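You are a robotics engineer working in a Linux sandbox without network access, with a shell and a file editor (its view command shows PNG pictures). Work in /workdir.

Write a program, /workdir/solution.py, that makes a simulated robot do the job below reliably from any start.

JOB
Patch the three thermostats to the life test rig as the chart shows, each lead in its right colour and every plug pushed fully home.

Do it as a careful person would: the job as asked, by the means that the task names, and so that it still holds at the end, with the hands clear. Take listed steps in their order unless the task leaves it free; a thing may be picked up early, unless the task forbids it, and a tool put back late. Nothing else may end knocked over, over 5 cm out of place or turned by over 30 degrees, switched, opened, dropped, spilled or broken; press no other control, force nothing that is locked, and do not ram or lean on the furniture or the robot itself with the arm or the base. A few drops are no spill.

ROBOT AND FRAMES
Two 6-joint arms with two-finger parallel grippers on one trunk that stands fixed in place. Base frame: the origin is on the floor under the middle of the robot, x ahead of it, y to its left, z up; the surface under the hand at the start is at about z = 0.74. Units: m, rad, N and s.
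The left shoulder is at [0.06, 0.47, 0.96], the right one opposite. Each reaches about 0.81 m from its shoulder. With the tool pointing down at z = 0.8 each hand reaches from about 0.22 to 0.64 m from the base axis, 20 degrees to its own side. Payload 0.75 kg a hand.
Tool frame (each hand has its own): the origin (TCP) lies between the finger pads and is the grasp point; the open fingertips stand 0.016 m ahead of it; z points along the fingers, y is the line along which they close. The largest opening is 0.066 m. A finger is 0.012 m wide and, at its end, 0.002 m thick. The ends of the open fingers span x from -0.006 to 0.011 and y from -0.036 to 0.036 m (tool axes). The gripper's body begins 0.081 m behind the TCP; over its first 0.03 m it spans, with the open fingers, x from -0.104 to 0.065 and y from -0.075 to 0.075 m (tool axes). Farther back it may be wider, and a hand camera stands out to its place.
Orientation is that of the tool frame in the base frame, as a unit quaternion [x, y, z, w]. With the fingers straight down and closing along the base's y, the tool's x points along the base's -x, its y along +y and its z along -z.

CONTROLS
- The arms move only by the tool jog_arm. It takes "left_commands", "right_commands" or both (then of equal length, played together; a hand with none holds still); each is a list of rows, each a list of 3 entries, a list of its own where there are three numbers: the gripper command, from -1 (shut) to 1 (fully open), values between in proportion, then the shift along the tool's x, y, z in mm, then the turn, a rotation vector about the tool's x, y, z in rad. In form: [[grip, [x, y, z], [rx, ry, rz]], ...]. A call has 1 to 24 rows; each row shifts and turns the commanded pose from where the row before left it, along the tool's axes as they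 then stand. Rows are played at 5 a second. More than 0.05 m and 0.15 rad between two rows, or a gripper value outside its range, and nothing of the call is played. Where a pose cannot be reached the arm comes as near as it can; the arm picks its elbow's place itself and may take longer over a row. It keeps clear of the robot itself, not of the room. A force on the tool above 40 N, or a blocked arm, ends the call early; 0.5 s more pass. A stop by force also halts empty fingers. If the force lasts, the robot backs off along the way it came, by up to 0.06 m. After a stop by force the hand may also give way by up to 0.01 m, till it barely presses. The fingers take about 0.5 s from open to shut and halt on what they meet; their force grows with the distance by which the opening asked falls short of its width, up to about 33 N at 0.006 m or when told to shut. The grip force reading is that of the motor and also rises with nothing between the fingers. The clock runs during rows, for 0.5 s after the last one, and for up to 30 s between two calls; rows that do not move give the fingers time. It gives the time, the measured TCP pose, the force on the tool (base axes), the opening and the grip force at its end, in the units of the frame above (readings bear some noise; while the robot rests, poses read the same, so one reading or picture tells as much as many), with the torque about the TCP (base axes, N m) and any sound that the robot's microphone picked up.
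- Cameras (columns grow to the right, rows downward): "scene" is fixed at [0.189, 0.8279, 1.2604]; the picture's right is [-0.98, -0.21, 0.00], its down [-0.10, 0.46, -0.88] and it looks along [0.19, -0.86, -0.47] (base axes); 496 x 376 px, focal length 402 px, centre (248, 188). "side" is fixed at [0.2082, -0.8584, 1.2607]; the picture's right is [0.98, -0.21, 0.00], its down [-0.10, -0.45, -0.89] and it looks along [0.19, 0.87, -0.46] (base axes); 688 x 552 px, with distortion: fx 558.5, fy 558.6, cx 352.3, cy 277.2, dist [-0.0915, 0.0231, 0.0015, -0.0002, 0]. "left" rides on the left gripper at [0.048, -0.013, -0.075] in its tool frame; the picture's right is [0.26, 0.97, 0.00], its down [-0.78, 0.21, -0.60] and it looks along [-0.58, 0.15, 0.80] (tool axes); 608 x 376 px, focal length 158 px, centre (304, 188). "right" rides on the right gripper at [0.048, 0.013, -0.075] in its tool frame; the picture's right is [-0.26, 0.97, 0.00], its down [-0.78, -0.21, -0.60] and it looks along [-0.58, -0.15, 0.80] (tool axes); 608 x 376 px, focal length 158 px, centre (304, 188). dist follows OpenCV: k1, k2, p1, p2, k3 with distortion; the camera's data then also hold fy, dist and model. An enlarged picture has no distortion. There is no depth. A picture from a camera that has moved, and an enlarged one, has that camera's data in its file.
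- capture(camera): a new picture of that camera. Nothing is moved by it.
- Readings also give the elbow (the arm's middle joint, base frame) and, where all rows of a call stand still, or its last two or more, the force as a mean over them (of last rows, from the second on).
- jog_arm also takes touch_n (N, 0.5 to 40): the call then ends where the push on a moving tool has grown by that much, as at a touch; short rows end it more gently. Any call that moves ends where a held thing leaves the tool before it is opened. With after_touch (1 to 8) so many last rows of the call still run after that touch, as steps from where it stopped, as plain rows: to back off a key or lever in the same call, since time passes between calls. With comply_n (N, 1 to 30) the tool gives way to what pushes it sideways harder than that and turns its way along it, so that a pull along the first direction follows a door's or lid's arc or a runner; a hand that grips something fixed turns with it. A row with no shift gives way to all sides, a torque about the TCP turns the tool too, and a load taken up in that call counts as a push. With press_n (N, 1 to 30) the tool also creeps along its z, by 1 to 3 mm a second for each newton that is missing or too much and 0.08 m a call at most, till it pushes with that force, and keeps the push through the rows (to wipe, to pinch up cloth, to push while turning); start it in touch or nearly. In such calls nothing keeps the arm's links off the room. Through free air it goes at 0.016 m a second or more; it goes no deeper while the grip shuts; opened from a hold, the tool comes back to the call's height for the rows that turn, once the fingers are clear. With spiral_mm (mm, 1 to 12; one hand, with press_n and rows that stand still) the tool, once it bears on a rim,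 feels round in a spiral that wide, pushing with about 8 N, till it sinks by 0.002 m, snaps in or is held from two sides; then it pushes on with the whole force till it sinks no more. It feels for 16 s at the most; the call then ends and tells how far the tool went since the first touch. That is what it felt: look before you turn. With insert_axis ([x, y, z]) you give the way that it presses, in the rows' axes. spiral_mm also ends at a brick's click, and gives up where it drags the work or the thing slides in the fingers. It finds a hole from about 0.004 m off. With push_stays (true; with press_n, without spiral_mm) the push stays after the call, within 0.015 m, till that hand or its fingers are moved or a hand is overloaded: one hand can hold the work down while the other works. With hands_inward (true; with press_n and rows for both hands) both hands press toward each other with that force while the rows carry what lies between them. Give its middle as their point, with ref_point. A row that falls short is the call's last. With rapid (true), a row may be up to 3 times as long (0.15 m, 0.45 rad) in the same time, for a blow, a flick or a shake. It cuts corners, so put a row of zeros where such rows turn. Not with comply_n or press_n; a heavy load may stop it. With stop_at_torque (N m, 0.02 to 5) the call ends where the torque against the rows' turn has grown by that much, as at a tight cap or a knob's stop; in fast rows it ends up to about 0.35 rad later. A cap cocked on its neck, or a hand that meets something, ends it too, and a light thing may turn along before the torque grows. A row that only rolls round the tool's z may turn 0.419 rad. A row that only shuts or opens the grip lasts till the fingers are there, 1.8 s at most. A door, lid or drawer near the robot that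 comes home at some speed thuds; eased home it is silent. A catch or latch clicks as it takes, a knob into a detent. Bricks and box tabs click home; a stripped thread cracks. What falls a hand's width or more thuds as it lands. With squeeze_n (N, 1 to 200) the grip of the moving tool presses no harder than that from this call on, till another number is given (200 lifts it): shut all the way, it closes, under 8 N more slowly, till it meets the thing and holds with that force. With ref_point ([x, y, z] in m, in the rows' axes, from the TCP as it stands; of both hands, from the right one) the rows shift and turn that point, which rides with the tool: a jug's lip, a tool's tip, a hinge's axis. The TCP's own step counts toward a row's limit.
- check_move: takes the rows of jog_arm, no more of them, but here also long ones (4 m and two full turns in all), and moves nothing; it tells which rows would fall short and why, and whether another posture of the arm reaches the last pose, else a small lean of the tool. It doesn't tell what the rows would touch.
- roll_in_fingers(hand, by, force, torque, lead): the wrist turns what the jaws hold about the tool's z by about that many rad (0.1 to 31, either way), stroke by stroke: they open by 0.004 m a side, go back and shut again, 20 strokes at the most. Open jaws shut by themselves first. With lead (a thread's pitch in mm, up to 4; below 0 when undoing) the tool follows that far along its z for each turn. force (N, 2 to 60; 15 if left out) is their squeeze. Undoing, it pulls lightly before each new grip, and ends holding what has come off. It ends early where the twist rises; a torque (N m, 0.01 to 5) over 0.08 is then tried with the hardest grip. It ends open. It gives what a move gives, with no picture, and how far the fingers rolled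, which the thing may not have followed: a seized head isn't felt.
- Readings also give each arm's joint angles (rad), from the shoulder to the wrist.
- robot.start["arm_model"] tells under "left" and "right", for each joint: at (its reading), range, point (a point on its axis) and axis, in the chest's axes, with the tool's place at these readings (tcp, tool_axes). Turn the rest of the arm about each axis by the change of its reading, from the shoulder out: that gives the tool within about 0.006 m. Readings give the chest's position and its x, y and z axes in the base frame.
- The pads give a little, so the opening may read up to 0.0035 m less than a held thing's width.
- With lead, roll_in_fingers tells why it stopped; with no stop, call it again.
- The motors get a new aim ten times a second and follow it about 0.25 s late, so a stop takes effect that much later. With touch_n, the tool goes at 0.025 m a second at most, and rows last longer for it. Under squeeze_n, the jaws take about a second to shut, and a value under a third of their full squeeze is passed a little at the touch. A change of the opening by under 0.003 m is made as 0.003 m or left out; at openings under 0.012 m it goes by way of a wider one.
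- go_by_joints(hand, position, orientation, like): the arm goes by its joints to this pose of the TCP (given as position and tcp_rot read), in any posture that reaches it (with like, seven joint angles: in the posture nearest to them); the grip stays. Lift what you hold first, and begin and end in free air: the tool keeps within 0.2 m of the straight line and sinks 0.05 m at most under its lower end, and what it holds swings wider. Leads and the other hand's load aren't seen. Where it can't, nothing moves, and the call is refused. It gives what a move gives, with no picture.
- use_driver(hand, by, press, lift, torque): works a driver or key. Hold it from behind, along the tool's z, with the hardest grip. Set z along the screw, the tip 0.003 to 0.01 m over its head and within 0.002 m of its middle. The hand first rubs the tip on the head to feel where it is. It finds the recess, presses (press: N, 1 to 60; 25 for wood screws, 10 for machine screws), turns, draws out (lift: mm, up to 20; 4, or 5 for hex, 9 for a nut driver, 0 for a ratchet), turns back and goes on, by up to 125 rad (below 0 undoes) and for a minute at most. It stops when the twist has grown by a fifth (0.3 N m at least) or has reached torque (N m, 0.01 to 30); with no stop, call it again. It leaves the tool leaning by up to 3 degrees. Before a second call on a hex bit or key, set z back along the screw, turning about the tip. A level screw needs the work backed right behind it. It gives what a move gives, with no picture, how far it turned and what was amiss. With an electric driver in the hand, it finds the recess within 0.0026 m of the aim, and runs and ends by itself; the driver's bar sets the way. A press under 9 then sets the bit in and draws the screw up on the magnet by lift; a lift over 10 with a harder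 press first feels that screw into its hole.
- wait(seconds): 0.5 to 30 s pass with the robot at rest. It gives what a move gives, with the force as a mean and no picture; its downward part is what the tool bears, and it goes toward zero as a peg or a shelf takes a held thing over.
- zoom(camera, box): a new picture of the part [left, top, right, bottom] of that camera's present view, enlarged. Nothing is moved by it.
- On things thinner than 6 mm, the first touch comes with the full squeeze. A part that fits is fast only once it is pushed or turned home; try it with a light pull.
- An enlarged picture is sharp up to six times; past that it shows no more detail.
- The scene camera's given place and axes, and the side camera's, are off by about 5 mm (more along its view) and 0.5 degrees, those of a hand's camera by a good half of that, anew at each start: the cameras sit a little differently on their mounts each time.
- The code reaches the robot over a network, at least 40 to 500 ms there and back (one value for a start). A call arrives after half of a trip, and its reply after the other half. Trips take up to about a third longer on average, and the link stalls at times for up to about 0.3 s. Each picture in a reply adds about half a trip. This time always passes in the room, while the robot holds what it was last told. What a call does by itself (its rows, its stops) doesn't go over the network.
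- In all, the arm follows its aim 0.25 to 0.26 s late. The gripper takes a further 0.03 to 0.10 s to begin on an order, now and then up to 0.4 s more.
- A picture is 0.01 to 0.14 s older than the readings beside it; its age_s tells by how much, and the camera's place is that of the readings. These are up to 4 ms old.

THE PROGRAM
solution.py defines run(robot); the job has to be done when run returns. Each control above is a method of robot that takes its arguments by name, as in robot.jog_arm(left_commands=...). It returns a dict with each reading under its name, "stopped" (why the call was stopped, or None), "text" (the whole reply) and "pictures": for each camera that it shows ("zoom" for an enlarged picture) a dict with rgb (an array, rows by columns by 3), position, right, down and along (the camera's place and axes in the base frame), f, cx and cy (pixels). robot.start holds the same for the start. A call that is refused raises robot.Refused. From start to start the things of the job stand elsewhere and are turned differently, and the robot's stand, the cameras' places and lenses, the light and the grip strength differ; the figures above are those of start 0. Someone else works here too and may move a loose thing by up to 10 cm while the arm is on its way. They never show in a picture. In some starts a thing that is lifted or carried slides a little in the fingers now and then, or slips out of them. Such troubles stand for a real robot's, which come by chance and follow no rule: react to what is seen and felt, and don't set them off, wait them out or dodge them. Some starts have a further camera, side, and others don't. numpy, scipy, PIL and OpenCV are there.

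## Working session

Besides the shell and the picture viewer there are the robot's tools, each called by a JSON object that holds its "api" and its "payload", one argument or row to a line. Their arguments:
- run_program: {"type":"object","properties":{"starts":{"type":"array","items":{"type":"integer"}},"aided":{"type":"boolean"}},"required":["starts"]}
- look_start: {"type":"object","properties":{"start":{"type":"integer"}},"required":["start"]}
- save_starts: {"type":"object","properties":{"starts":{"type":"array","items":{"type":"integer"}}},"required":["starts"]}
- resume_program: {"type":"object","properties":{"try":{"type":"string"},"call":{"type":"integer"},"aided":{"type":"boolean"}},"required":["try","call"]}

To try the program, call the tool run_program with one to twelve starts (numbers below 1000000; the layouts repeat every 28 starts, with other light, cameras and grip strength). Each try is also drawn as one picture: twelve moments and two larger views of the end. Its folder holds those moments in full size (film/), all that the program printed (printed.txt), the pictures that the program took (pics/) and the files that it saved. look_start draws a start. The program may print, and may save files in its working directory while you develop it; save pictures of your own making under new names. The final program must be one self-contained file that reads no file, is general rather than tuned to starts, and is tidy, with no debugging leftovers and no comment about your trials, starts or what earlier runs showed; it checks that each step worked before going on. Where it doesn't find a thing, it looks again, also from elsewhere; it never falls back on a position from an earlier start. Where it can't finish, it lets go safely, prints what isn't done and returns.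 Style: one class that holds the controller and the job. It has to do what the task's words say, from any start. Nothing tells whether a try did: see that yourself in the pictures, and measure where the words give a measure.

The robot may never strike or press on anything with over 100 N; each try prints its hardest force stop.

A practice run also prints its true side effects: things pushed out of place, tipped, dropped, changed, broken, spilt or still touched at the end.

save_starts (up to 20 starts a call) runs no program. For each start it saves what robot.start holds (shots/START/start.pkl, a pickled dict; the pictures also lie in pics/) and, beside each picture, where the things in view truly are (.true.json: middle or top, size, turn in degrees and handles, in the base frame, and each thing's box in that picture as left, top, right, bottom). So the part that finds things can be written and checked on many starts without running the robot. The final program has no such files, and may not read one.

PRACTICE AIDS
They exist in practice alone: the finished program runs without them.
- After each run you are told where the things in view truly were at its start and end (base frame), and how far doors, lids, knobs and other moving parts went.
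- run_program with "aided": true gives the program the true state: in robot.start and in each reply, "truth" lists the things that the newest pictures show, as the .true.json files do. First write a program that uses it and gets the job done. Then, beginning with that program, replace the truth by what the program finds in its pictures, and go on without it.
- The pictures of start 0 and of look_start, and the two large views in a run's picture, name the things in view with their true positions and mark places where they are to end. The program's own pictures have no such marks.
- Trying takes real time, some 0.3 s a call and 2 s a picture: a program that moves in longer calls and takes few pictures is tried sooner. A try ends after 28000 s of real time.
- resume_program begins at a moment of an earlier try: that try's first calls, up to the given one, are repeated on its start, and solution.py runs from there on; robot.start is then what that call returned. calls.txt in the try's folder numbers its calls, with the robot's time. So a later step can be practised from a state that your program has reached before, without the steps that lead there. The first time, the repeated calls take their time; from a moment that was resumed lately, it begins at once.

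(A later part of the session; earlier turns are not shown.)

```bash
cd /workdir && cat src/b_core.py
```

```text
class Trouble(Exception):
    """A step did not work out."""


class Covered(Trouble):
    """Another lead lies on the plug that was to be taken."""


class Patcher:
    """Arm control, self-calibration and the patching job."""

    # Half width of each joint's friction band, and the scatter of where it comes to rest (rad).
    PLAY = np.array([0.0060, 0.0115, 0.0075, 0.0025, 0.0020, 0.0040])
    SCATTER = np.array([0.0013, 0.0013, 0.0013, 0.004, 0.004, 0.004])
    STIFFNESS = np.array([80.0, 240.0, 227.0, 48.0, 80.0, 30.0])
    # Expected size of an arm's errors: joint offsets, sag, camera shift, camera turn.
    ERROR_SPREAD = np.r_[0.03, 0.015, 0.025, 0.07, 0.035, 0.06, 1e-6, [0.08] * 5, [0.003] * 3, [0.005] * 3]
    RIG_GUESS = np.array([0.54, 0.0, BENCH_Z + SOCKET_HEIGHT, 0.0])
    RIG_SPREAD = np.array([0.2, 0.2, 0.002, 0.05])

    def __init__(self, robot):
        self.robot = robot
        self.reading = robot.start
        self.arms = {hand: self.describe_arm(hand) for hand in HANDS}
        self.rig = self.RIG_GUESS.copy()
        self.ring_sightings = []
        self.seated = {}
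        self.failures = (Trouble, robot.Refused)
        self.connections = [
            Record(station=station, colour=RING_KINDS[SOCKET_NAMES.index(terminal)],
                   sockets=(6 * station + tab, 6 * station + SOCKET_NAMES.index(terminal)))
            for station, terminals in enumerate(CHART) for tab, terminal in enumerate(terminals)]

    # ------------------------------------------------------------------ arm model

    def describe_arm(self, hand):
        start = self.robot.start
        model, picture = start["arm_model"][hand], start["pictures"][hand]
        tcp = np.array(start[hand + "_position"])
        tool = rot(rotvec(np.array(model["tool_axes"]).T))
        joint_axes = np.array(model["axis"])[JOINTS]
        camera = rot(rotvec(np.array([picture[key] for key in ("right", "down", "along")]).T))
        zero = np.array(model["at"])[JOINTS]
        return Record(
            hand=hand, zero=zero, limits=np.array(model["range"])[JOINTS], tcp=tcp, tool=tool,
            joint_axes=joint_axes / norm(joint_axes)[:, None],
            joint_points=np.array(model["point"])[JOINTS] + tcp - model["tcp"],
            mount=(picture["position"] - tcp) @ tool, mount_axes=tool.T @ camera, picture=picture,
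            errors=np.zeros(len(self.ERROR_SPREAD)), q=zero.copy(), lead=np.zeros(6),
            play=self.PLAY.copy(), doubt=np.zeros((6, 2, 2)),
            grip=1.0, parked=False, held=None, jaw_middle=None, touches=[])

    @staticmethod
    def chain(arm, q):
        """Tool pose, joint axes and joint points for one or many sets of joint angles."""
        turn, shift = np.eye(3), np.zeros(q.shape[:-1] + (3,))
        axes, points = [], []
        for j, (axis, point) in enumerate(zip(arm.joint_axes, arm.joint_points)):
            points.append(turn @ point + shift)
            turn = turn @ rot((q[..., j, None] - arm.zero[j]) * axis)
            shift = points[-1] - turn @ point
            axes.append(turn @ axis)
        return turn @ arm.tcp + shift, turn @ arm.tool, np.stack(axes, -2), np.stack(points, -2)

    def true_chain(self, arm, q, errors=None):
        """Like chain, with the joints' offsets and their sag under the hand's weight."""
        errors = arm.errors if errors is None else errors
        tcp, tool, axes, points = self.chain(arm, q)
        weight_at = (tcp - 0.09 * tool[..., 2])[..., None, :]
        load = (np.cross(weight_at - points, -EZ) * axes).sum(-1)
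        return self.chain(arm, q + errors[:6] + errors[6:12] * load)

    def camera_pose(self, arm, q, errors=None):
        errors = arm.errors if errors is None else errors
        tcp, tool = self.true_chain(arm, q, errors)[:2]
        return tcp + tool @ (arm.mount + errors[12:15]), tool @ arm.mount_axes @ rot(errors[15:])

    def solve(self, arm, tcp, tool, q, true=True):
        """Joint angles near q for a tool pose, or None."""
        q = np.array(q, float)
        for _ in range(40):
            at, turned, axes, points = (self.true_chain if true else self.chain)(arm, q)
            miss = np.r_[tcp - at, 0.2 * rotvec(tool @ turned.T)]
            if norm(miss) < 2e-5:
                break
            slope = np.vstack([np.cross(axes, at - points).T, 0.2 * axes.T])
            step = np.linalg.solve(slope.T @ slope + 2e-5 * np.eye(6), slope.T @ miss)
            q = np.clip(q + step * min(1, 0.35 / np.abs(step).max()), *arm.limits.T)
        return q if norm(miss) < 0.001 else None

    def joints_at(self, arm, tcp, tool, rough):
        """Joint angles that go with a pose reading, finer than the joints' own readings."""
        q = self.solve(arm, tcp, tool, rough, true=False)
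        return rough if q is None or np.abs(q - rough).max() > 0.05 else q

    def pose(self, arm):
        return self.true_chain(arm, arm.q)[:2]

    def reach(self, arm, tcp, tool):
        """Joint angles for a tool pose in the arm's usual posture, or None."""
        offset = tcp - arm.joint_points[0]
        waist = np.arctan2(offset[1], offset[0]) * arm.joint_axes[0, 2]
        yaw = np.arctan2(-tool[0, 1], tool[1, 1])
        twist = arm.zero[5] - arm.zero[0] + waist + yaw * arm.joint_axes[5, 2]
        return self.solve(arm, tcp, tool, [waist, 0.6, 1.4, 0.0, 0.8, (twist + np.pi) % (2 * np.pi) - np.pi])

    def comfort(self, arm, tcp, tool):
        """1 for a pose well away from joint limits and singular postures, below 0 for a bad one."""
        q = self.reach(arm, tcp, tool)
        if q is None:
            return -5.0
        return min((q[4] - 0.25) / 0.25, (arm.limits[1, 1] - 0.02 - q[1]) / 0.12, (q[2] - 0.45) / 0.3,
                   (2.85 - abs(q[5])) / 0.3, (1.9 - abs(q[3])) / 0.5, 1.0)

    # ------------------------------------------------------------------ motion

    def take_reading(self, arm, reading, aim):
        """Keep track of the joints, and of how far each one's command leads it."""
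        self.reading = reading
        arm.q = self.joints_at(arm, np.array(reading[arm.hand + "_position"]),
                               Rotation.from_quat(reading[arm.hand + "_tcp_rot"]).as_matrix(),
                               np.array(reading[arm.hand + "_joint angles"])[JOINTS])
        arm.lead = np.zeros(6) if "now the measured one" in reading["text"] else aim - arm.q
        arm.parked = False
        return reading

    def jog(self, arm, rows, aim=None, **options):
        """Play rows that take the commanded pose to the joint angles aim."""
        aim = arm.q + arm.lead if aim is None else aim
        return self.take_reading(arm, self.robot.jog_arm(**{arm.hand + "_commands": rows}, **options), aim)

    def ease(self, arm):
        """Take a light load off the hand, and leave it where it is."""
        aim = arm.q + np.clip(arm.lead, -0.5 * arm.play, 0.5 * arm.play)
        self.jog(arm, self.rows_through(arm, [aim], 0.012, rest=0), aim)

    def unload(self, arm):
        """Take any load off the hand, by sending it to the very pose where it stands."""
        position, orientation, like = (self.reading[f"{arm.hand}_{key}"] for key in ("position", "tcp_rot", "joint angles"))
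        arm.doubt[:, 0, 0] += 0.004 ** 2
        try:
            self.take_reading(arm, self.robot.go_by_joints(hand=arm.hand, position=position, orientation=orientation,
                                                           like=like), arm.q)
        except self.robot.Refused as refusal:
            self.say("REFUSED", refusal)  #DBG
            self.ease(arm)

    def rows_through(self, arm, aims, step, rest, turn_step=0.12):
        """Rows that lead the commanded pose in straight lines through these joint angles."""
        rows = []
        at, turned = self.chain(arm, arm.q + arm.lead)[:2]
        for aim in aims:
            tcp, tool = self.chain(arm, aim)[:2]
            turn = rotvec(turned.T @ tool)
            count = int(max(norm(tcp - at) / step, norm(turn) / turn_step)) + 1
            for k in range(count):
                shift = (tcp - at) @ turned @ rot(turn * k / count) / count
                rows.append([arm.grip, (1000 * shift).tolist(), (turn / count).tolist()])
            at, turned = tcp, tool
        return rows + [[arm.grip, [0, 0, 0], [0, 0, 0]]] * rest

    def move(self, arm, *poses, step=0.03, rest=1):
        """Go through true tool poses in free air, allowing for the joints' friction."""
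        aims = [arm.q]
        for tcp, tool in poses:
            goal = self.reach(arm, tcp, tool)
            if goal is None:
                raise Trouble(f"the {arm.hand} arm cannot reach {np.round(tcp, 3)}")
            aims.append(goal)
        travel, before = aims[-1] - aims[-2], arm.q
        resting = arm.lead * (len(poses) == 1) * [1, 1, 1, 0, 0, 0]
        aims[-1] = aims[-1] + np.where(np.abs(travel) > 0.0015, np.sign(travel) * arm.play, resting)
        rows = self.rows_through(arm, aims[1:], step, rest)
        for first in range(0, len(rows), 24):
            stopped = self.jog(arm, rows[first:first + 24], aims[-1])["stopped"]
            if stopped:
                self.unload(arm)
                raise Trouble(stopped)
        miss = norm(self.pose(arm)[0] - poses[-1][0])
        if miss > 0.009: self.say("  far", miss * 1e3, travel * 1e3, (goal - arm.q) * 1e3, arm.lead * 1e3, arm.q, self.reading["text"][:120].replace("\n", " "))  #DBG
        if miss > 0.028:
            self.unload(arm)
            raise Trouble(f"the {arm.hand} hand is held up on its way")
        if rest:
            self.learn_play(arm, travel, arm.q - before)
        return miss

    def learn_play(self, arm, travel, moved):
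        """Refine each joint's lead and friction band by where a free move has left it."""
        size = np.abs(moved).max()
        for j, doubt in enumerate(arm.doubt):
            doubt += np.diag([0.015 * size + 0.0004, 0.15 * self.PLAY[j] * min(size / 0.3, 1)]) ** 2
            if min(abs(moved[j]), abs(travel[j])) > 0.004:
                effect = np.array([1, np.sign(travel[j])])
                surprise, variance = arm.lead[j] - effect[1] * arm.play[j], effect @ doubt @ effect + self.SCATTER[j] ** 2
                gain = doubt @ effect / max(variance, surprise ** 2 / 4)
                drift, wider = gain * surprise
                arm.play[j] = np.clip(arm.play[j] + wider, 0.6 * self.PLAY[j], 1.6 * self.PLAY[j])
                doubt -= np.outer(gain, effect @ doubt)
            else:
                drift = 0.3 * (arm.lead[j] - np.clip(arm.lead[j], -arm.play[j], arm.play[j]))
            arm.lead[j] -= drift

    def steer(self, arm, goal):
        """A short move by joints that may end in touch; joints that are not to move keep their command."""
        travel = goal - arm.q
        aim = goal + np.where(np.abs(travel) > 0.0005, np.sign(travel) * arm.play, arm.lead)
        return self.jog(arm, self.rows_through(arm, [aim], 0.006, rest=2), aim)

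    def fine_goal(self, arm, point, target, tool, weights):
        """Joint angles that bring a point of the tool to a nearby target.

        The large joints stick and jump on very short steps, so those are left to the wrist.
        """
        tcp, turned, axes, points = self.true_chain(arm, arm.q)
        at = tcp + turned @ point
        weights = np.r_[weights, 0.02, 0.02, 0.02]
        slope = np.vstack([np.cross(axes, at - points).T, axes.T]) * weights[:, None]
        miss = np.r_[target - at, rotvec(tool @ turned.T)] * weights
        free = np.ones(6, bool)
        for _ in range(3):
            travel = np.linalg.solve((slope * free).T @ (slope * free) + 1e-4 * np.eye(6), (slope * free).T @ miss)
            free[:3] &= np.abs(travel[:3]) > 0.004
        return arm.q + travel * free

    def set_opening(self, arm, opening):
        arm.grip = 2 * opening / FULL_OPENING - 1
        return self.jog(arm, [[arm.grip, [0, 0, 0], [0, 0, 0]]])[arm.hand + "_opening"]

    # ------------------------------------------------------------------ pictures

    def aim_view(self, view):
        view.origin, view.axes = self.camera_pose(view.arm, view.q)
        return view

    def blind_view(self, arm, q=None):
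        """The geometry of the hand camera's whole picture, without taking it."""
        picture = arm.picture
        return self.aim_view(Record(arm=arm, q=arm.q if q is None else q, f=picture["f"], image=picture["rgb"],
                                    centre=np.array([picture["cx"], picture["cy"]]) - 0.5))

    def look(self, arm, points, margin=4):
        """An enlarged picture from the hand camera that takes in these points."""
        whole = self.blind_view(arm)
        size = np.array(whole.image.shape[1::-1])
        pixels = np.clip(project(whole, points), 0, size)
        low, high = pixels.min(0) - margin, pixels.max(0) + margin
        half = size / 2 * np.clip(((high - low) / size).max(), 1 / 6.3, 1)
        middle = np.clip((low + high) / 2, half, size - half)
        box = np.round(np.r_[middle - half, middle + half]).astype(int).tolist()
        picture = self.robot.zoom(camera=arm.hand, box=box)["pictures"]["zoom"]
        tool = rot(rotvec(np.array([picture[key] for key in ("right", "down", "along")]).T)) @ arm.mount_axes.T
        arm.q = self.joints_at(arm, picture["position"] - tool @ arm.mount, tool, arm.q)
        return self.aim_view(Record(
            arm=arm, q=arm.q, f=picture["f"], centre=np.array([picture["cx"], picture["cy"]]) - 0.5,
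            image=cv2.GaussianBlur(picture["rgb"].astype(np.float32), (0, 0), 0.8)))

    # ------------------------------------------------------------------ the rig

    def rig_axes(self):
        return rot(self.rig[3] * EZ)

    def sockets(self, rig=None):
        rig = self.rig if rig is None else rig
        return rig[:3] - SOCKET_OFFSETS[:, None] * rot(rig[3] * EZ)[:, 1]

    def note_ring(self, view, index, ring):
        line = sight_lines(view, project(view, ring.centre))
        self.ring_sightings.append(Record(hand=view.arm.hand, q=view.q, index=index, line=line / norm(line)))

    def calibrate(self, scales=(0.001,)):
        """Fit the rig's place and both arms' errors to all sightings of sockets."""
        count = len(self.ERROR_SPREAD)
        spread = np.r_[self.RIG_SPREAD, self.ERROR_SPREAD, self.ERROR_SPREAD]
        guess = np.r_[self.RIG_GUESS, np.zeros(2 * count)]
        groups = []
        for k, hand in enumerate(HANDS):
            seen = [s for s in self.ring_sightings if s.hand == hand]
            if seen:
                postures, which = np.unique([s.q for s in seen], axis=0, return_inverse=True)
                groups.append((self.arms[hand], slice(4 + k * count, 4 + (k + 1) * count), postures,
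                               which.ravel(), [s.index for s in seen], np.array([s.line for s in seen])))

        def misses(x):
            values, parts = guess + x * spread, []
            for arm, part, postures, which, indices, lines in groups:
                origins, axes = self.camera_pose(arm, postures, values[part])
                local = np.einsum("ni,nij->nj", self.sockets(values[:4])[indices] - origins[which], axes[which])
                parts.append(local - lines * norm(local)[:, None])
            return np.vstack(parts)

        def residuals(x, scale):
            miss = misses(x)
            return np.r_[(miss / (1 + (norm(miss)[:, None] / scale) ** 2) ** 0.4).ravel() / 0.0004, x]

        x = (np.r_[self.rig, self.arms["left"].errors, self.arms["right"].errors] - guess) / spread
        for scale in scales:
            x = least_squares(residuals, x, args=(scale,), max_nfev=12).x
        values = guess + x * spread
        self.rig = values[:4]
        self.arms["left"].errors, self.arms["right"].errors = values[4:].reshape(2, count)
        return np.median(norm(misses(x)))

    def name_rings(self, views, gate, coloured_only=False):
        """Match the rings in these views with the rig's sockets."""
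        self.ring_sightings = []
        for view in views:
            self.aim_view(view)
            for ring in find_rings(view, self.rig[:3], self.rig_axes()):
                if coloured_only and (ring.kind == "white" or abs(ring.centre[1] - view.origin[1]) > 0.19):
                    continue
                distances = norm(self.sockets() - ring.centre)
                distances[np.array(RING_KINDS * 3) != ring.kind] = np.inf
                if distances.min() < gate:
                    self.note_ring(view, distances.argmin(), ring)

    def park(self, arm):
        tcp, tool = self.pose(arm)
        self.move(arm, (np.r_[min(tcp[0], 0.42), tcp[1], max(tcp[2], 0.90)], tool),
                  (np.array([0.36, 0.38 * SIDE[arm.hand], 0.96]), tool_axes()), step=0.045)
        arm.parked = True

    def use(self, hand):
        """The arm of this hand, with the other one out of its way."""
        for other in self.arms.values():
            if other.hand != hand and not other.parked:
                self.park(other)
        return self.arms[hand]

    def survey_views(self, arm, offset):
        """Pictures of the rig's front from several postures."""
        views, side = [], SIDE[arm.hand]
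        for x, y, z, yaw, pitch, roll in ((0.42, 0.30, 0.90, 0, 30, 0), (0.42, 0.14, 0.90, 15, 35, 0),
                                          (0.41, 0.00, 0.88, -15, 35, 0), (0.42, 0.02, 0.83, 0, 20, 25),
                                          (0.42, 0.14, 0.81, 30, 15, 0), (0.42, 0.20, 0.81, -30, 15, 0),
                                          (0.42, 0.30, 0.81, 0, 15, 0)):
            self.move(arm, (np.array([x, side * y, z]) + offset, tool_axes(side * yaw, pitch, -side * roll)),
                      step=0.04, rest=2)
            origin = self.blind_view(arm).origin
            ahead = origin[1] + side * np.tan(np.radians(yaw)) * (self.rig[0] - origin[0])
            for middle in (-0.12, 0.12) if pitch > 25 else (0,):
                views.append(self.look(arm, [[self.rig[0], ahead + middle + dy, self.rig[2] + dz]
                                             for dy in (-0.13, 0.13) for dz in (-0.04, 0.04)]))
        return views

    def survey_rig(self):
        """Find the rig and calibrate both arms on its sockets; look again from elsewhere if the fit is poor."""
        views = []
        for offset in np.array([(0, 0, 0), (-0.02, 0.02, 0.015), (-0.04, -0.02, 0.03)]):
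            for hand in HANDS:
                try:
                    views += self.survey_views(self.use(hand), offset)
                except self.failures as failure:
                    self.say("TROUBLE", failure)  #DBG
                    continue
            self.rig = self.RIG_GUESS.copy()
            for arm in self.arms.values():
                arm.errors = np.zeros(len(self.ERROR_SPREAD))
            for gate, scales in ((0.12, (0.03, 0.005)), (0.012, (0.004, 0.001)), (0.005, (0.004, 0.001))):
                self.name_rings(views, gate, coloured_only=gate > 0.1)
                miss = self.calibrate(scales) if self.ring_sightings else np.inf
            counts = [sum(sighting.hand == hand for sighting in self.ring_sightings) for hand in HANDS]
            self.say("survey", miss * 1e3, counts, self.rig * 1e3, len({sighting.index for sighting in self.ring_sightings}))  #DBG
            if miss < 0.0007 and min(counts) >= 15 and len({sighting.index for sighting in self.ring_sightings}) >= 14:
                return
        raise Trouble("the rig's sockets are not to be found")
```

```bash
cd /workdir && cat src/c_job.py
```

```text
    # ------------------------------------------------------------------ the leads

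    def bench_z(self):
        return self.rig[2] - SOCKET_HEIGHT

    def clearance(self, point):
        """How far a point lies in front of the rig."""
        return (self.rig[:3] - point) @ self.rig_axes()[:, 0]

    def scan(self, arm, x, y, guessing):
        """Look down on the bench from one viewpoint, and find the plugs and which belong together."""
        eye, views = np.array([x, y, 1.04]), []
        tcp, tool = self.pose(arm)
        poses = [(np.r_[min(tcp[0], 0.44), tcp[1], 0.89], tool)] if tcp[2] < 0.87 else []
        first, last = np.degrees(np.arctan2([0.19 - x, self.rig[0] + 0.03 - x], eye[2] - BENCH_Z))
        for pitch in np.linspace(last - 20, first + 9, 3):
            tool = tool_axes(0, pitch)
            self.move(arm, *poses, (eye - tool @ arm.mount, tool), step=0.045, rest=2)
            views.append(self.look(arm, [eye + [np.tan(np.radians(pitch + tilt)), across, -1]
                                         for tilt in (-12, 21) for across in (-0.85, 0.85)]))
            poses = []
        top = top_view(views, (0.15, y - 0.3), (self.rig[0] + 0.002, y + 0.3), 0.0008)
        for plug in self.seated.values():
            plug.mate = None
        seated = [self.seated[socket] for link in self.open_links() for socket in link.sockets if socket in self.seated]
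        sure, doubtful = find_plugs(top)
        plugs = sure + [plug for colour in COLOURS
                        for plug in pair_plugs(top, colour, seated + sure, doubtful, guessing)]
        self.dbg_scan(views, top, plugs)  #DBG
        return Record(top=top, plugs=plugs)

    def grip_pose(self, origin, yaw, grip):
        """The tool pose that holds a plug lying with this origin and heading, the fingertips on the bench."""
        tool = tool_axes(yaw, grip.pitch, grip.roll)
        pitch, roll = np.radians([grip.pitch, grip.roll])
        height = FINGER_END * np.cos(pitch) + HALF_WIDTH * (abs(np.sin(pitch)) + abs(np.sin(roll)))
        middle = np.r_[origin[:2], self.bench_z() + HALF_WIDTH] - rot(np.radians(yaw) * EZ)[:, 0] * grip.back
        return middle + tool[:, 2] * (height - HALF_WIDTH) / tool[2, 2], tool

    def socket_pose(self, socket, pitch, roll):
        tool = self.rig_axes() @ tool_axes(0, pitch, roll)
        return self.sockets()[socket] - 0.018 * self.rig_axes()[:, 0] - 0.012 * tool[:, 2], tool

    def best_roll(self, arm, socket, pitch):
        """The score and the roll of the best posture for plugging into a socket."""
        return max((self.comfort(arm, *self.socket_pose(socket, pitch, -SIDE[arm.hand] * roll)) - 0.012 * roll,
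                    -SIDE[arm.hand] * roll) for roll in (0, 10, 20, 28, 35))

    def plan_grip(self, plug, socket):
        """The best arm and grip for taking a plug straight to a socket, or None."""
        options = []
        for hand, arm in self.arms.items():
            own_side = SIDE[hand] * self.sockets()[socket][1]
            if SIDE[hand] * plug.origin[1] < -0.1 or own_side < -0.04:
                continue
            for pitch in (10, 16, 22, 28):
                score = self.best_roll(arm, socket, pitch)[0] - 0.02 * abs(pitch - 17)
                grip = Record(hand=hand, pitch=pitch, roll=0, back=0.018)
                ease = self.comfort(arm, *self.grip_pose(plug.origin, heading(plug), grip))
                if min(score + 0.3, ease) > 0.1:
                    options.append((score + ease + 10 * own_side, grip))
        return max(options, key=lambda option: option[0])[1] if options else None

    def plan_shift(self, scene, plug, socket=None):
        """An arm, a grip and a clear spot to lay a plug down, where it can be taken to the socket."""
        grips = [Record(hand=hand, pitch=pitch, roll=-SIDE[hand] * roll, back=0.018)
                 for hand in HANDS if SIDE[hand] * plug.origin[1] > -0.1
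                 for pitch in (16, 0, 30, -15, 42) for roll in (0, 12)]
        for grip in grips:
            grip.score = (self.comfort(self.arms[grip.hand], *self.grip_pose(plug.origin, heading(plug), grip))
                          - 0.015 * abs(grip.pitch - 16) - 0.04 * abs(grip.roll))
        grips = sorted((grip for grip in grips if grip.score > -1), key=lambda grip: -grip.score)[:3]
        top = scene.top
        clutter = sum(tint(top.image, colour) > 0.4 for colour in COLOURS) + ~top.seen
        clutter = cv2.blur(clutter.astype(np.float32), (int(0.04 / top.cell), int(0.07 / top.cell)))
        aim = plug.origin[1] if socket is None else self.sockets()[socket][1]
        spots = np.array([[x, y, LYING_Z] for x in np.arange(0.37, self.rig[0] - 0.06, 0.015)
                          for y in plug.origin[1] + np.arange(-0.2, 0.201, 0.01)])
        costs = (1 - sample(1 - clutter, project(top, spots - [0.012, 0, 0])[None])[0]
                 + 0.3 * norm(spots - plug.origin) + 0.2 * np.abs(spots[:, 1] - aim))
        if plug.mate and plug.mate.socket is not None:
            costs += 10 * np.clip(norm(spots - plug.mate.origin) - 0.2, 0, None)
        for spot in spots[np.argsort(costs)]:
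            if norm(spot - plug.origin) < 0.025:
                continue
            takers = [hand for hand in HANDS if socket is None or SIDE[hand] * aim > -0.02]
            if all(SIDE[hand] * spot[1] < -0.03 for hand in takers):
                continue
            for grip in grips:
                if (SIDE[grip.hand] * spot[1] > -0.06
                        and self.comfort(self.arms[grip.hand], *self.grip_pose(spot, 0, grip)) > 0.1
                        and (socket is None or self.plan_grip(Record(origin=spot, axes=np.eye(3)), socket))):
                    return grip, spot
        raise Trouble("there is no place to lay the plug down")

    def refit(self, arm, plug, margin, least_share):
        """Look closely at a plug on the bench, and make sure that it is still there."""
        view = self.look(arm, plug_box(plug.origin, plug.axes, margin))
        fits = []
        for shift in ((0, 0, 0), (0.005, 0, 0), (-0.005, 0, 0), (0, 0.003, 0), (0, -0.003, 0)):
            fit = fit_plug(view, plug.origin + plug.axes @ shift, plug.axes, plug.colour,
                           (0.004, 0.004, 0.002, 0.2, 0.06, 0.15), (18, 12, 8, 5, 3, 3))
            fits += [fit] if fit else []
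            if fit and fit.share > 0.7:
                break
        fit = max(fits, key=lambda fit: fit.share, default=None)
        self.dbg_view("near", view, [fit])  #DBG
        if not fit or fit.share < least_share or norm(fit.origin - plug.origin) > 0.012:
            raise Trouble("the plug is not where it was")
        return fit, view

    def see_held(self, arm, also=()):
        """Look at the plug in the fingers and update its pose there. Gives the view."""
        held = arm.held
        tcp, tool = self.pose(arm)
        view = self.look(arm, np.vstack([plug_box(tcp + tool @ held.origin, tool @ held.axes, 0.005), *also]))
        tcp, tool = self.pose(arm)
        origin, axes = tcp + tool @ held.origin, tool @ held.axes
        fits = []
        for ahead, down in ((0, 0), (0.006, 0), (-0.006, 0), (0, 0.004), (0.012, 0), (0.006, 0.004), (-0.012, 0)):
            fit = fit_plug(view, origin + axes[:, 0] * ahead + tool[:, 2] * down, axes, held.colour,
                           (0.003, 0.001, 0.002, held.free_roll, 0.05, 0.001), (14, 9, 6, 4, 3), tool[:, 1])
            fits += [fit] if fit else []
            if fit and fit.share > 0.55:
                break
        fit = max(fits, key=lambda fit: fit.share, default=None)
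        self.dbg_view("held", view, [fit])  #DBG
        if not fit or fit.share < 0.35:
            raise Trouble("the plug does not sit well in the fingers")
        held.origin, held.axes = (fit.origin - tcp) @ tool, tool.T @ fit.axes
        return view

    @staticmethod
    def touch_height(arm):
        """How far above its reckoned height the hand usually meets the bench."""
        return np.median(arm.touches[-5:] + [0.002])

    def touch_bench(self, arm, tcp, tool):
        """Lower the fingertips till they rest lightly on the bench. Gives how much too high they stand."""
        usual = self.touch_height(arm)
        self.move(arm, (tcp + (usual + 0.001) * EZ, tool), step=0.008)
        for _ in range(5):
            height = self.pose(arm)[0][2]
            lower = np.r_[tcp[:2], height - 0.0025]
            self.steer(arm, self.fine_goal(arm, np.zeros(3), lower, tool, (0.3, 0.3, 1)))
            if height - self.pose(arm)[0][2] < 0.0009:
                break
        self.ease(arm)
        return self.pose(arm)[0][2] - tcp[2] - usual

    def pick(self, plug, grip):
        """Take a plug off the bench. The fingers come down shut, so that no cable gets between them."""
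        arm = self.use(grip.hand)
        arm.grip = -0.97

        def above(height):
            tcp, tool = self.grip_pose(plug.origin, heading(plug), grip)
            return tcp - (arm.jaw_middle or 0.0) * tool[:, 1] + height * EZ, tool

        self.move(arm, above(0.11), above(0.06), step=0.04, rest=2)
        plug, view = self.refit(arm, plug, 0.014, 0.25)
        if covered(view, plug, grip.back):
            grip.back = 0.012
            if covered(view, plug, grip.back):
                raise Covered("another lead lies on the plug")
        roll = (np.arctan2(plug.axes[2, 1], plug.axes[2, 2]) + np.pi / 4) % (np.pi / 2) - np.pi / 4
        width = 2 * HALF_WIDTH * (np.cos(roll) + abs(np.sin(roll)))
        tight = hemmed_in(view, plug, grip.back, width)
        usual = self.touch_height(arm)
        self.move(arm, above(0.035))
        self.move(arm, above(width + usual + 0.0015), step=0.012, rest=2)
        self.set_opening(arm, width + (0.013 if arm.jaw_middle is None else 0.008))
        plug = self.refit(arm, plug, 0.006, 0.4)[0]
        tcp, tool = above(width + 0.002)
        if abs((tcp - self.pose(arm)[0]) @ tool[:, 1]) > 0.0012:
            self.steer(arm, self.fine_goal(arm, FINGER_END * EZ, tcp + FINGER_END * tool[:, 2], tool, (1, 1, 0.3)))
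        if tight:
            # The fingers close in above the cables beside the plug, and then slide down its sides.
            self.move(arm, above(usual + 0.005), step=0.008)
            self.set_opening(arm, width + 0.001)
        too_high = self.touch_bench(arm, *above(0))
        self.say("touch %.1f" % (too_high * 1e3), (self.pose(arm)[0] - above(0)[0]) * 1e3, "TIGHT" * int(tight), grip.back)  #DBG
        if too_high > 0.0065:
            raise Trouble("a finger stands on something beside the plug")
        tcp, tool = self.pose(arm)
        arm.held = held = Record(colour=plug.colour, origin=(plug.origin - tcp) @ tool,
                                 axes=tool_axes(0, grip.pitch).T, grip=grip, home=(tcp, tool))
        held.origin[1] = arm.jaw_middle or held.origin[1]
        opening = self.set_opening(arm, 0)
        self.say("opening", opening, "roll %.0f" % np.degrees(roll))  #DBG
        if not 0.009 < opening < min(width + 0.001, 0.0168):
            raise Trouble("the fingers did not close on the plug alone")
        held.free_roll = 0.15 if opening > 0.0122 else 0.01
        if opening > 0.0122:
            held.axes = held.axes @ rot(np.sign(roll) * max(abs(roll), 0.3) * EX)
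        if not tight:
            arm.touches.append(tcp[2] - above(0)[0][2])
        self.move(arm, (tcp + 0.025 * EZ - 0.004 * plug.axes[:, 0], tool), step=0.015)
        view = self.see_held(arm)
        if arm.jaw_middle is None:
            arm.jaw_middle = held.origin[1]
        tcp, tool = self.pose(arm)
        if covered(view, Record(colour=held.colour, origin=tcp + tool @ held.origin, axes=tool @ held.axes),
                   grip.back - 0.005):
            raise Covered("another lead lies on the plug")
        return arm

    def holding(self, arm, origin, axes):
        """The tool pose that puts the held plug's origin here, its pin along axes' x and the jaws along y."""
        pin = arm.held.axes[:, 0]
        up = np.cross(pin, EY) / norm(np.cross(pin, EY))
        tool = axes @ np.array([pin, np.cross(up, pin), up])
        return origin - tool @ arm.held.origin, tool

    def carry(self, arm, tcp, tool):
        """Carry the held plug over the other leads and down to a tool pose."""
        start, turned = self.pose(arm)
        height = self.bench_z() + 0.082
        start = start - self.rig_axes()[:, 0] * max(0.05 - self.clearance(start), 0)
        for pose in ((np.r_[start[:2], height], turned), (np.r_[tcp[:2], height], tool), (tcp, tool)):
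            if self.reach(arm, *pose) is None and pose[0] is not tcp:
                pose = (pose[0], tool_axes(0, 30, -20 * SIDE[arm.hand]))
            miss = self.move(arm, pose, step=0.02)
            self.say("carry miss %.1f" % (miss * 1e3), self.reading[arm.hand + "_ft_force"])  #DBG
            if miss > 0.012 and self.move(arm, pose) > 0.022:
                raise Trouble("the lead has caught on something")

    def lay_down(self, arm, tcp, tool):
        self.move(arm, (tcp + 0.003 * EZ, tool), step=0.015)
        self.let_go(arm)

    def let_go(self, arm, opening=0.021):
        arm.held = None
        self.set_opening(arm, opening)
        tcp, tool = self.pose(arm)
        self.move(arm, (tcp + 0.03 * (EZ - tool[:, 2]), tool), step=0.02, rest=0)

    def shift(self, scene, plug, socket=None):
        grip, spot = self.plan_shift(scene, plug, socket)
        self.say("shift to", spot * 1e3, grip)  #DBG
        arm = self.pick(plug, grip)
        tcp, tool = self.grip_pose(spot, 0, grip)
        self.carry(arm, tcp + 0.03 * EZ, tool)
        self.lay_down(arm, tcp + self.touch_height(arm) * EZ, tool)

    def cable_pose(self, point, course, height):
        """The tool pose that holds a cable which runs this way to its plug."""
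        tool = tool_axes(np.degrees(np.arctan((course[1] / (course[0] or 1e-9)))), 10)
        return np.r_[point[:2], self.bench_z() + 0.001 + height] - FINGER_END * tool[:, 2], tool

    def plan_pull(self, scene, plug):
        """An arm, a free spot on a plug's cable, and where to pull it so that the plug comes to lie clear."""
        top, cable, options = scene.top, cable_behind(scene.top, plug, 0.16), []
        others = [colour for colour in COLOURS if colour != plug.colour]
        turns, lengths = (grid.ravel() for grid in np.meshgrid(np.radians(np.arange(-90, 91, 15)),
                                                               np.arange(0.03, 0.15, 0.01)))
        for k in range(4, len(cable) - 5, 2):
            course = (cable[k - 2] - cable[k + 2]) / norm(cable[k - 2] - cable[k + 2])
            axes, xs = np.array([course, np.cross(EZ, course), EZ]).T, np.linspace(-0.009, 0.009, 7)
            crowding = (share_in_colour(top, cable[k], axes, xs, np.outer([1, -1], [6, 8, 10]).ravel() / 1000, 0, COLOURS)
                        + 1 - share_in_colour(top, cable[k], axes, xs, [0], 0, [plug.colour]))
            ways = -rot(turns[:, None] * EZ) @ course
< truncated lines 264-328 >
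...ool, axes, points = self.true_chain(arm, arm.q)
        tip = tcp + tool @ (arm.held.origin + PIN_LENGTH * arm.held.axes[:, 0])
        return np.c_[np.cross(axes, tip - points) @ self.rig_axes(), axes[:, 2]]

    def press(self, arm, target, axes, depth, force):
        """Aim the pin at a depth, and lead each joint by as much as makes a straight push of this force."""
        goal = self.solve(arm, *self.holding(arm, target + (depth - PIN_LENGTH) * axes[:, 0], axes), arm.q)
        if goal is None:
            raise Trouble("the socket is out of reach")
        slopes = self.pin_slopes(arm)
        travel = np.linalg.solve(np.c_[slopes[:, :3], self.true_chain(arm, goal)[2]].T, np.eye(6)[0])
        aim = goal + np.tanh(travel / 0.3) * arm.play + force * slopes[:, 0] / self.STIFFNESS
        self.jog(arm, self.rows_through(arm, [aim], 0.012 if force else 0.004, rest=1), aim)
        self.dbg_push(arm, force, self.pin_offset(arm, target), goal)  #DBG
        return self.pin_offset(arm, target)

    def slide_in(self, arm, mouth, target, axes):
        """Slide the pin in with the whole arm, up to the socket's spring. Tells whether it got there."""
        depth, force = max(self.pin_offset(arm, mouth)[0], -0.002), 0.0
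        for _ in range(10):
            offset = self.press(arm, target if depth < 0.004 else mouth, axes, min(depth + 0.004, 0.013), force)
            gain, depth = offset[0] - depth, offset[0]
            if depth > 0.0097 or (depth < 0.0025 and (norm(offset[1:]) > 0.002 or force > 6)):
                break
            if gain < 0.0015 or not force:
                force += 3.5
            if force > 15:
                break
        return depth > 0.0065

    def snap_home(self, arm, mouth):
        """Push the plug home with the wrist, while the large joints stand braced. Tells whether it snapped."""
        force, snapped, depth = 10.0, False, self.pin_offset(arm, mouth)[0]
        for _ in range(14):
            slopes = self.pin_slopes(arm)
            swing = np.r_[0, 0, 0, np.linalg.solve(slopes[3:, [0, 1, 3]].T, [0.003, 0, 0])]
            aim = arm.q + swing + slopes[:, 0] * (force + np.array([5, 5, 5, 0, 0, 0])) / self.STIFFNESS
            reading = self.jog(arm, self.rows_through(arm, [aim], 0.14, rest=1, turn_step=0.4), aim, rapid=True)
            self.dbg_push(arm, force, self.pin_offset(arm, mouth), arm.q)  #DBG
            if snapped or reading[arm.hand + "_opening"] < 0.009:
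                break
            gain = self.pin_offset(arm, mouth)[0] - depth
            depth += gain
            snapped = "snap" in reading["text"]
            if snapped:
                force = min(force, 22)
            elif depth > PIN_LENGTH + 0.002 or force > 36:
                break
            elif gain < 0.0015:
                force += 4
        self.unload(arm)
        return snapped

    def insert(self, arm, socket, strangers):
        """Bring the held plug to a socket, guide its pin in and push it home."""
        held, rig_axes, mouth = arm.held, self.rig_axes(), self.sockets()[socket]
        pitch = np.degrees(np.arcsin(held.axes[2, 0]))
        axes = rig_axes @ rot(np.radians(self.best_roll(arm, socket, pitch)[1]) * EX)

        def before(point, gap):
            return self.holding(arm, point - (gap + PIN_LENGTH) * rig_axes[:, 0], axes)

        # On touching, the hand sinks a little and slides away from its shoulder; the aim allows for that.
        outward = (mouth - arm.joint_points[0]) @ rig_axes
        allowance = np.array([-0.0015 * outward[1] / norm(outward), 0.0008])
        self.carry(arm, *before(mouth, 0.028))
        for attempt, across in enumerate(SEARCH):
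            if attempt % 3 == 0:
                if attempt:
                    self.move(arm, before(mouth, 0.028), step=0.02)
                self.move(arm, before(mouth, 0.017), step=0.01, rest=2)
                view = self.see_held(arm, [mouth + rig_axes @ [0, y, z] for y in (-0.012, 0.012) for z in (-0.012, 0.012)])
                ring = fit_ring(view, mouth, rig_axes, slack=0.05)
                self.dbg_ring(view, ring, mouth, socket)  #DBG
                if ring and ring.share > 0.35 and ring.kind == RING_KINDS[socket % 6]:
                    mouth = ring.centre
            target = mouth + rig_axes[:, 1:] @ (allowance + across)
            self.move(arm, before(target, 0.003), step=0.008, rest=2)
            self.say("  gap", (allowance + across) * 1e3, self.pin_offset(arm, target) * 1e3, arm.play * 1e3)  #DBG
            if self.slide_in(arm, mouth, target, axes):
                break
            self.say("MISS")  #DBG
            self.move(arm, before(mouth, 0.013), step=0.008)
        else:
            raise Trouble("the pin does not find the socket")
        self.seated[socket] = Record(colour=held.colour, origin=mouth, axes=axes, socket=socket, mate=None,
                                     strangers=strangers, home=False)
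        self.seated[socket].home = self.snap_home(arm, mouth)
        self.say("NO SNAP" * (not self.seated[socket].home))  #DBG
        self.let_go(arm)
        self.make_sure(arm, socket)

    def see_seated(self, arm, socket):
        """The pose of the plug in a socket and how far it stands out, or None; forgets it if the socket is empty."""
        plug = self.seated[socket]
        view = self.look(arm, plug_box(plug.origin, plug.axes, 0.012))
        fits = [fit_plug(view, plug.origin - gap * plug.axes[:, 0], plug.axes, plug.colour,
                         (0.004, 0.001, 0.0005, 0.3, 0.03, 0.03), (14, 9, 6, 4, 3)) for gap in (0, 0.005, 0.01)]
        fit = max(filter(None, fits), key=lambda fit: fit.share, default=None)
        self.dbg_view("seat", view, [fit])  #DBG
        if fit and fit.share > 0.4:
            fit.gap = (plug.origin - fit.origin) @ plug.axes[:, 0]
            return fit
        ring = fit_ring(view, plug.origin, self.rig_axes(), slack=0.05)
        if ring and ring.share > 0.85:
            del self.seated[socket]
            raise Trouble("the plug has come out of its socket")
        return None

    def seat_pose(self, arm, socket, origin, lift):
        """The tool pose that holds a plug with this origin in its socket, the fingers drawn back by lift."""
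        tool = self.rig_axes() @ tool_axes(0, 14, self.best_roll(arm, socket, 14)[1])
        middle = origin - 0.019 * self.rig_axes()[:, 0]
        return middle - (0.007 + lift) * tool[:, 2] - (arm.jaw_middle or 0.0) * tool[:, 1], tool

    def push_again(self, arm, socket, fit):
        """Take a fresh, deep grip on a plug that stands out of its socket, and push it home."""
        rig_axes, plug = self.rig_axes(), self.seated[socket]
        self.set_opening(arm, 0.022)
        for lift in (0.04, 0.018, 0):
            self.move(arm, self.seat_pose(arm, socket, fit.origin, lift), step=0.012)
        tcp, tool = self.pose(arm)
        axes = np.array([rig_axes[:, 0], tool[:, 1], np.cross(rig_axes[:, 0], tool[:, 1])]).T
        arm.held = Record(colour=plug.colour, origin=(fit.origin - tcp) @ tool, axes=tool_axes(0, 14).T,
                          free_roll=0.01, grip=Record(pitch=14), home=None)
        try:
            if 0.009 < self.set_opening(arm, 0) < 0.0172:
                mouth = fit.origin + fit.gap * rig_axes[:, 0]
                if fit.gap > 0.006:
                    self.slide_in(arm, mouth, mouth, rot(rotvec(axes)))
                plug.home = self.snap_home(arm, mouth)
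        finally:
            self.let_go(arm)

    def make_sure(self, arm, socket):
        """Look at the plug in a socket, and push it again while it stands out."""
        plug = self.seated[socket]
        for attempt in range(5):
            fit = self.see_seated(arm, socket)
            self.say("GAP", fit and fit.gap)  #DBG
            if fit:
                plug.home = fit.gap < (HOME_GAP + 0.0007 if plug.home else HOME_GAP)
            if plug.home:
                break
            if fit:
                self.push_again(arm, socket, fit)
            else:
                tcp, tool = self.seat_pose(arm, socket, plug.origin, 0.05)
                self.move(arm, (tcp + 0.015 * (-1) ** attempt * EY, tool), rest=2)

    # ------------------------------------------------------------------ the job

    def open_links(self):
        return [link for link in self.connections if not all(socket in self.seated for socket in link.sockets)]

    def in_the_way(self, scene, socket, but):
        """Free plugs that a plug in this socket would cover."""
        return [plug for plug in scene.plugs if plug is not but and self.clearance(body_middle(plug)) < 0.06
                and abs(body_middle(plug)[1] - self.sockets()[socket][1]) < 0.025]

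    def next_plug(self, scene, station, patience):
        """The plug to handle next at a station, and its socket."""
        open_links = [link for link in self.open_links() if link.station == station]
        for link in open_links:
            for done, socket in (link.sockets, link.sockets[::-1]):
                if done in self.seated:
                    mate = self.seated[done].mate
                    if not mate or mate.socket is not None:
                        raise Trouble("the other end of the lead is not to be seen")
                    return mate, socket
        options = []
        for link in open_links:
            ys = self.sockets()[list(link.sockets), 1]
            leads = [(plug, plug.mate) for plug in scene.plugs if plug.colour == link.colour and plug.mate
                     and plug.mate.socket is None and body_middle(plug)[1] > body_middle(plug.mate)[1]]
            outward = 0.1 * (1 - station)
            lead = min(leads, key=lambda lead: abs(lead[0].origin[1] + lead[1].origin[1] - ys.sum() - 2 * outward),
                       default=None)
            if lead:
                travel = (ys.sum() - lead[0].origin[1] - lead[1].origin[1]) / 2
                if abs(travel) < 0.16 + 0.05 * patience:
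                    first = int(travel < 0)
                    loop = loop_of(*self.sockets()[list(link.sockets)], -self.rig_axes()[:, 0])
                    covered = sum(norm(loop - body_middle(plug)[:2]).min() < 0.016
                                  for plug in scene.plugs if all(plug is not end for end in lead))
                    options.append((min(self.clearance(body_middle(plug)) for plug in lead) + 0.1 * covered,
                                    lead[first], link.sockets[first]))
        if not options:
            raise Trouble("no lead of the right colour is to be seen")
        return min(options, key=lambda option: option[0])[1:]

    def recover(self):
        """Lay down what the fingers hold, and draw the hands up."""
        for arm in self.arms.values():
            try:
                if arm.held and self.reading[arm.hand + "_opening"] > 0.006:
                    tcp, tool = arm.held.home
                    if norm(self.pose(arm)[0] - tcp) > 0.04:
                        self.carry(arm, tcp + 0.03 * EZ, tool)
                    self.lay_down(arm, tcp, tool)
            except self.failures:
                pass
            if arm.held:
                self.let_go(arm)

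    def step(self, scene, station, troubles):
        """Do the next thing at a station: plug in a plug, or make way for that."""
        plug, socket = self.next_plug(scene, station, troubles)
        blockers = self.in_the_way(scene, socket, plug)
        grip = self.plan_grip(plug, socket)
        self.say("== socket", socket, plug.colour, plug.origin * 1e3, round(heading(plug)), grip, len(blockers))  #DBG
        taken = blockers[0] if blockers else plug
        try:
            if plug.mate.socket is None and troubles < 2 and covered(scene.top, plug.mate, 0.012):
                self.pull_clear(scene, plug.mate)
            elif troubles % 3 == 2:
                self.pull_clear(scene, taken)
            elif blockers or not grip:
                self.shift(scene, taken, None if blockers else socket)
            else:
                strangers = [other.origin for other in scene.plugs if other.colour == plug.colour and other.mate
                             and other.margin > 6 and other is not plug and other is not plug.mate]
                self.insert(self.pick(plug, grip), socket, strangers)
        except Covered:
            self.say("COVERED")  #DBG
            self.recover()
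            self.pull_clear(scene, taken)

    def patch_station(self, station):
        sockets = range(6 * station, 6 * station + 6)
        middle = self.sockets()[sockets, 1].mean()
        troubles = 0
        for _ in range(36):
            done = sum(socket in self.seated for socket in sockets)
            if done == len(sockets) or troubles > 9:
                break
            y = middle + (0, 0.06, -0.06)[troubles % 3]
            hands = [hand for hand in HANDS if SIDE[hand] * y > -0.03]
            try:
                arm = self.use(min(hands, key=lambda hand: self.arms[hand].parked))
                self.step(self.scan(arm, 0.30, y, troubles > 1), station, troubles)
                troubles = 0 if sum(socket in self.seated for socket in sockets) > done else troubles + (troubles % 3 == 2)
            except self.failures as trouble:
                self.say("TROUBLE", trouble)  #DBG
                troubles += 1
                self.recover()

    def inspect(self):
        """Look at every seated plug once more."""
        for socket in sorted(self.seated):
            origin = self.seated[socket].origin
            arm = self.use("left" if origin[1] > 0 else "right")
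            try:
                if arm.parked:
                    self.move(arm, self.seat_pose(arm, socket, origin, 0.10))
                self.move(arm, self.seat_pose(arm, socket, origin, 0.055), rest=2)
                self.make_sure(arm, socket)
            except self.failures as trouble:
                self.say("TROUBLE", trouble)  #DBG
                self.recover()

    def not_done(self):
        return [socket for link in self.connections for socket in link.sockets
                if socket not in self.seated or not self.seated[socket].home]

    def do_job(self):
        try:
            self.survey_rig()
            self.dbg_point("survey")  #DBG
            for _ in range(3):
                for station in (0, 2, 1):
                    self.patch_station(station)
                self.inspect()
                if not self.not_done():
                    break
        except self.failures as trouble:
            print("Stopped:", trouble)
        self.recover()
        self.dbg_end()  #DBG
        for arm in self.arms.values():
            try:
                self.park(arm)
            except self.failures as trouble:
                print(f"The {arm.hand} hand is not parked:", trouble)
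        for socket in sorted(self.not_done()):
            print(f"Not done: no plug is home in {SOCKET_NAMES[socket % 6]} of station {'ABC'[socket // 6]}.")
```

```bash
cd /workdir && cat src/dev.py src/z_dev.py; cat tmp/ev.py
```

```text
import pickle, time, sys, os
np.set_printoptions(precision=2, suppress=True, linewidth=200, floatmode='fixed')
class Spy:
    """dev only: counts calls"""
    def __init__(s, robot, n=0): s.r = robot; s.n = n; s.start = robot.start; s.Refused = robot.Refused; s.last = robot.start
    def __getattr__(s, k):
        f = getattr(s.r, k)
        def g(**kw):
            s.n += 1; s.last = f(**kw); return s.last
        return g
def checkpoint(P, name):
    d = {k: v for k, v in P.__dict__.items() if k != 'robot'}
    pickle.dump((P.robot.n, d), open(f'cp_{name}.pkl', 'wb')); print('checkpoint', name, 'call', P.robot.n)
def restore(robot, path):
    n, d = pickle.load(open(path, 'rb')); P = Patcher.__new__(Patcher); P.__dict__.update(d); P.robot = Spy(robot, n); return P
def slim(v):
    d = dict(v.__dict__); d['image'] = v.image.round().astype(np.uint8)
    if 'arm' in d: d['arm'] = Record(hand=v.arm.hand, mount=v.arm.mount, mount_axes=v.arm.mount_axes, errors=v.arm.errors.copy())
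    return Record(**d)
def draw(v, plugs=(), rings=(), name=None, axes=np.eye(3)):
    im = np.ascontiguousarray(np.clip(v.image, 0, 255).astype(np.uint8)[..., ::-1])
    for p in plugs:
        if p is None: continue
        pts = plug_outline(v, p.origin, p.axes, 5)[0]
        if len(pts):
            for u in project(v, pts @ p.axes.T + p.origin): cv2.circle(im, tuple(int(x) for x in u.round()), 0, (255, 255, 0), 1)
    for r in rings:
        if r is None: continue
        t = np.linspace(0, 6.3, 40)
        for u in project(v, r.centre + r.radius * (np.cos(t)[:, None] * axes[:, 1] + np.sin(t)[:, None] * axes[:, 2])):
            cv2.circle(im, tuple(int(x) for x in u.round()), 1, (0, 255, 0), -1)
    if name: cv2.imwrite(name, im)
    return im

class Dev(Patcher):
    out = None; k = 0; pushes = []
    def say(s, *a):
        if Dev.out is None: Dev.out = open('log.txt', 'w')
        a = [' '.join(f'{k}={v:.3g}' if not isinstance(v, str) else v for k, v in x.__dict__.items()) if isinstance(x, Record) else x for x in a]
        print('%3d' % s.robot.n, *a, file=Dev.out, flush=True)
    def dbg_point(s, name):
        d = {k: v for k, v in s.__dict__.items() if k != 'robot'}
        pickle.dump((s.robot.n, d), open(f'cp_{name}.pkl', 'wb')); s.say('checkpoint', name)
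    def dbg_scan(s, views, top, plugs):
        s.dbg_point('%03d' % s.robot.n)
        im = draw(top, plugs)
        for p in plugs + list(s.seated.values()):
            m = getattr(p, 'mate', None)
            if m: cv2.line(im, *[tuple(int(x) for x in project(top, e.origin - .038 * e.axes[:, 0])) for e in (p, m)], (255, 0, 255), 1)
        cv2.imwrite('d%03d_top.jpg' % s.robot.n, im)
        pickle.dump((slim(top), s.seated, s.rig), open('d%03d_top.pkl' % s.robot.n, 'wb'))
        s.say('scan', ' '.join('%s%.0f/%.0f%s' % (p.colour[0], p.origin[0] * 1e3, p.origin[1] * 1e3, ('' if p.mate and p.margin > 6 else '?') + ('' if p.score > SURE_SCORE else '~')) for p in sorted(plugs, key=lambda p: -p.origin[1])))
    def dbg_view(s, tag, view, fits):
        draw(view, fits, name='d%03d_%s.jpg' % (s.robot.n, tag)); f = fits[0]; arm = view.arm; tcp, tool = s.pose(arm)
        if f is None or f.share < .55 or tag == 'seat': pickle.dump((slim(view), f, tcp, tool, arm.held), open('d%03d_%s.pkl' % (s.robot.n, tag), 'wb'))
        if f is None: s.say(tag, None); return
        s.say(tag, (f.origin if tag != 'held' else (f.origin - tcp) @ tool) * 1e3, np.degrees(rotvec(f.axes if tag != 'held' else tool_axes(0, arm.held.grip.pitch) @ tool.T @ f.axes)), '%.2f' % f.share)
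    def dbg_ring(s, view, ring, mouth, socket):
        s.say('ring', *([(ring.centre - mouth) * 1e3, '%.2f' % ring.share, ring.kind] if ring else [None]))
    def dbg_push(s, arm, force, off, goal):
        r = s.reading; F = np.array(r.get(arm.hand + '_mean force', r[arm.hand + '_ft_force'])); tool = s.pose(arm)[1]
        s.say('  push', force, off * 1e3, F, r[arm.hand + '_moment'], np.degrees(rotvec(tool @ s.true_chain(arm, goal)[1].T)), 'SNAP' if 'snap' in r['text'] else '', (r['stopped'] or '')[:90])
        Dev.pushes.append((arm.hand, force, arm.q.copy(), arm.lead.copy(), F, np.array(r[arm.hand + '_moment']), off, 'snap' in r['text'], r['stopped'], s.true_chain(arm, arm.q)))
        pickle.dump(Dev.pushes, open('pushes.pkl', 'wb'))
    def dbg_pull(s, top, cable, point, goal, ahead, cost):
        im = draw(top); P = lambda p: tuple(int(x) for x in project(top, p))
        for c in cable: cv2.circle(im, P(c), 0, (255, 255, 255), 1)
        cv2.arrowedLine(im, P(point), P(goal), (255, 0, 255), 1); cv2.line(im, P(goal), P(goal + ahead * .07), (255, 255, 0), 1)
        cv2.imwrite('d%03d_pull.jpg' % s.robot.n, im); s.say('PULL', point * 1e3, goal * 1e3, '%.2f' % cost)
    def dbg_cable(s, view, strip, shown, offsets):
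        im = draw(view)
        for u in project(view, strip[::4].reshape(-1, 3)): cv2.circle(im, tuple(int(x) for x in u), 0, (255, 255, 255), 1)
        cv2.imwrite('d%03d_cable.jpg' % s.robot.n, im); s.say('cable at', offsets[shown.argmax()] * 1e3, shown.max())
    def dbg_end(s):
        ims = []
        for hand, y in (('right', -0.22), ('left', 0.0), ('left', 0.22)):
            try:
                top = s.scan(s.use(hand), 0.32, y + s.rig[1], False).top
                ims.append(draw(top)[130:, 200:550])
            except Trouble as e: s.say('end', e)
        cv2.imwrite('end.jpg', np.hstack(ims))
    def dbg_after(s, arm, mouth):
        try: s.see_held(arm)
        except Trouble: pass
        tcp, tool = s.pose(arm); s.say('  shoulder', (tcp + tool @ arm.held.origin - mouth) * 1e3, s.reading[arm.hand + '_ft_force'])

def run(robot):
    P = Dev(Spy(robot)); t0 = time.time()
    try: P.do_job()
    except Exception as e:
        import traceback; open('crash.txt', 'w').write(traceback.format_exc()); print('CRASH', repr(e)[:200], traceback.extract_tb(e.__traceback__)[-1].name)
    finally:
        L = open('log.txt').read()
        print('seated', len(P.seated), 'home', sum(p.home for p in P.seated.values()), 'pulls', L.count('PULL'), 'no snap', L.count('NO SNAP'), 'miss', L.count('MISS'), 'troubles', L.count('TROUBLE'), 'shifts', L.count('shift to'), 'real %.0f s' % (time.time() - t0))
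import sys,re,glob
# events only
for r in sys.argv[1:]:
  for f in sorted(glob.glob(f'/workdir/runs/{r}*/log.txt')):
    out=[]; last=''
    for l in open(f):
        l=re.sub(r'\[ +','[',re.sub(' +',' ',l.strip())); w=l.split()
        if '==' in l: out.append(f'| {w[0]}:s{w[3]}{w[4][0]}')
        elif 'TROUBLE' in l: out.append(f'T{w[0]}('+' '.join(w[2:])[:44]+')')
        elif 'COVERED' in l: out.append('COV')
        elif 'PULL' in l: out.append('PULL')
        elif 'shift to' in l: out.append('shift')
        elif 'TIGHT' in l: out.append('tight')
        elif 'MISS' in l: out.append('m')
        elif 'NO SNAP' in l: out.append('NOSNAP')
        elif ' far ' in l: out.append('far%.0f'%float(w[2]))
        elif 'GAP' in l and (w[2]=='None' or abs(float(w[2]))>.0015): out.append(f'gap@{w[0]}='+(w[2] if w[2]=='None' else '%.1f'%(float(w[2])*1e3)))
    s=' '.join(out); s=re.sub(r'\| \d+:s\d+[rby] (?=\|)','',s)
    print('##',f.split('/')[-2],s)
```

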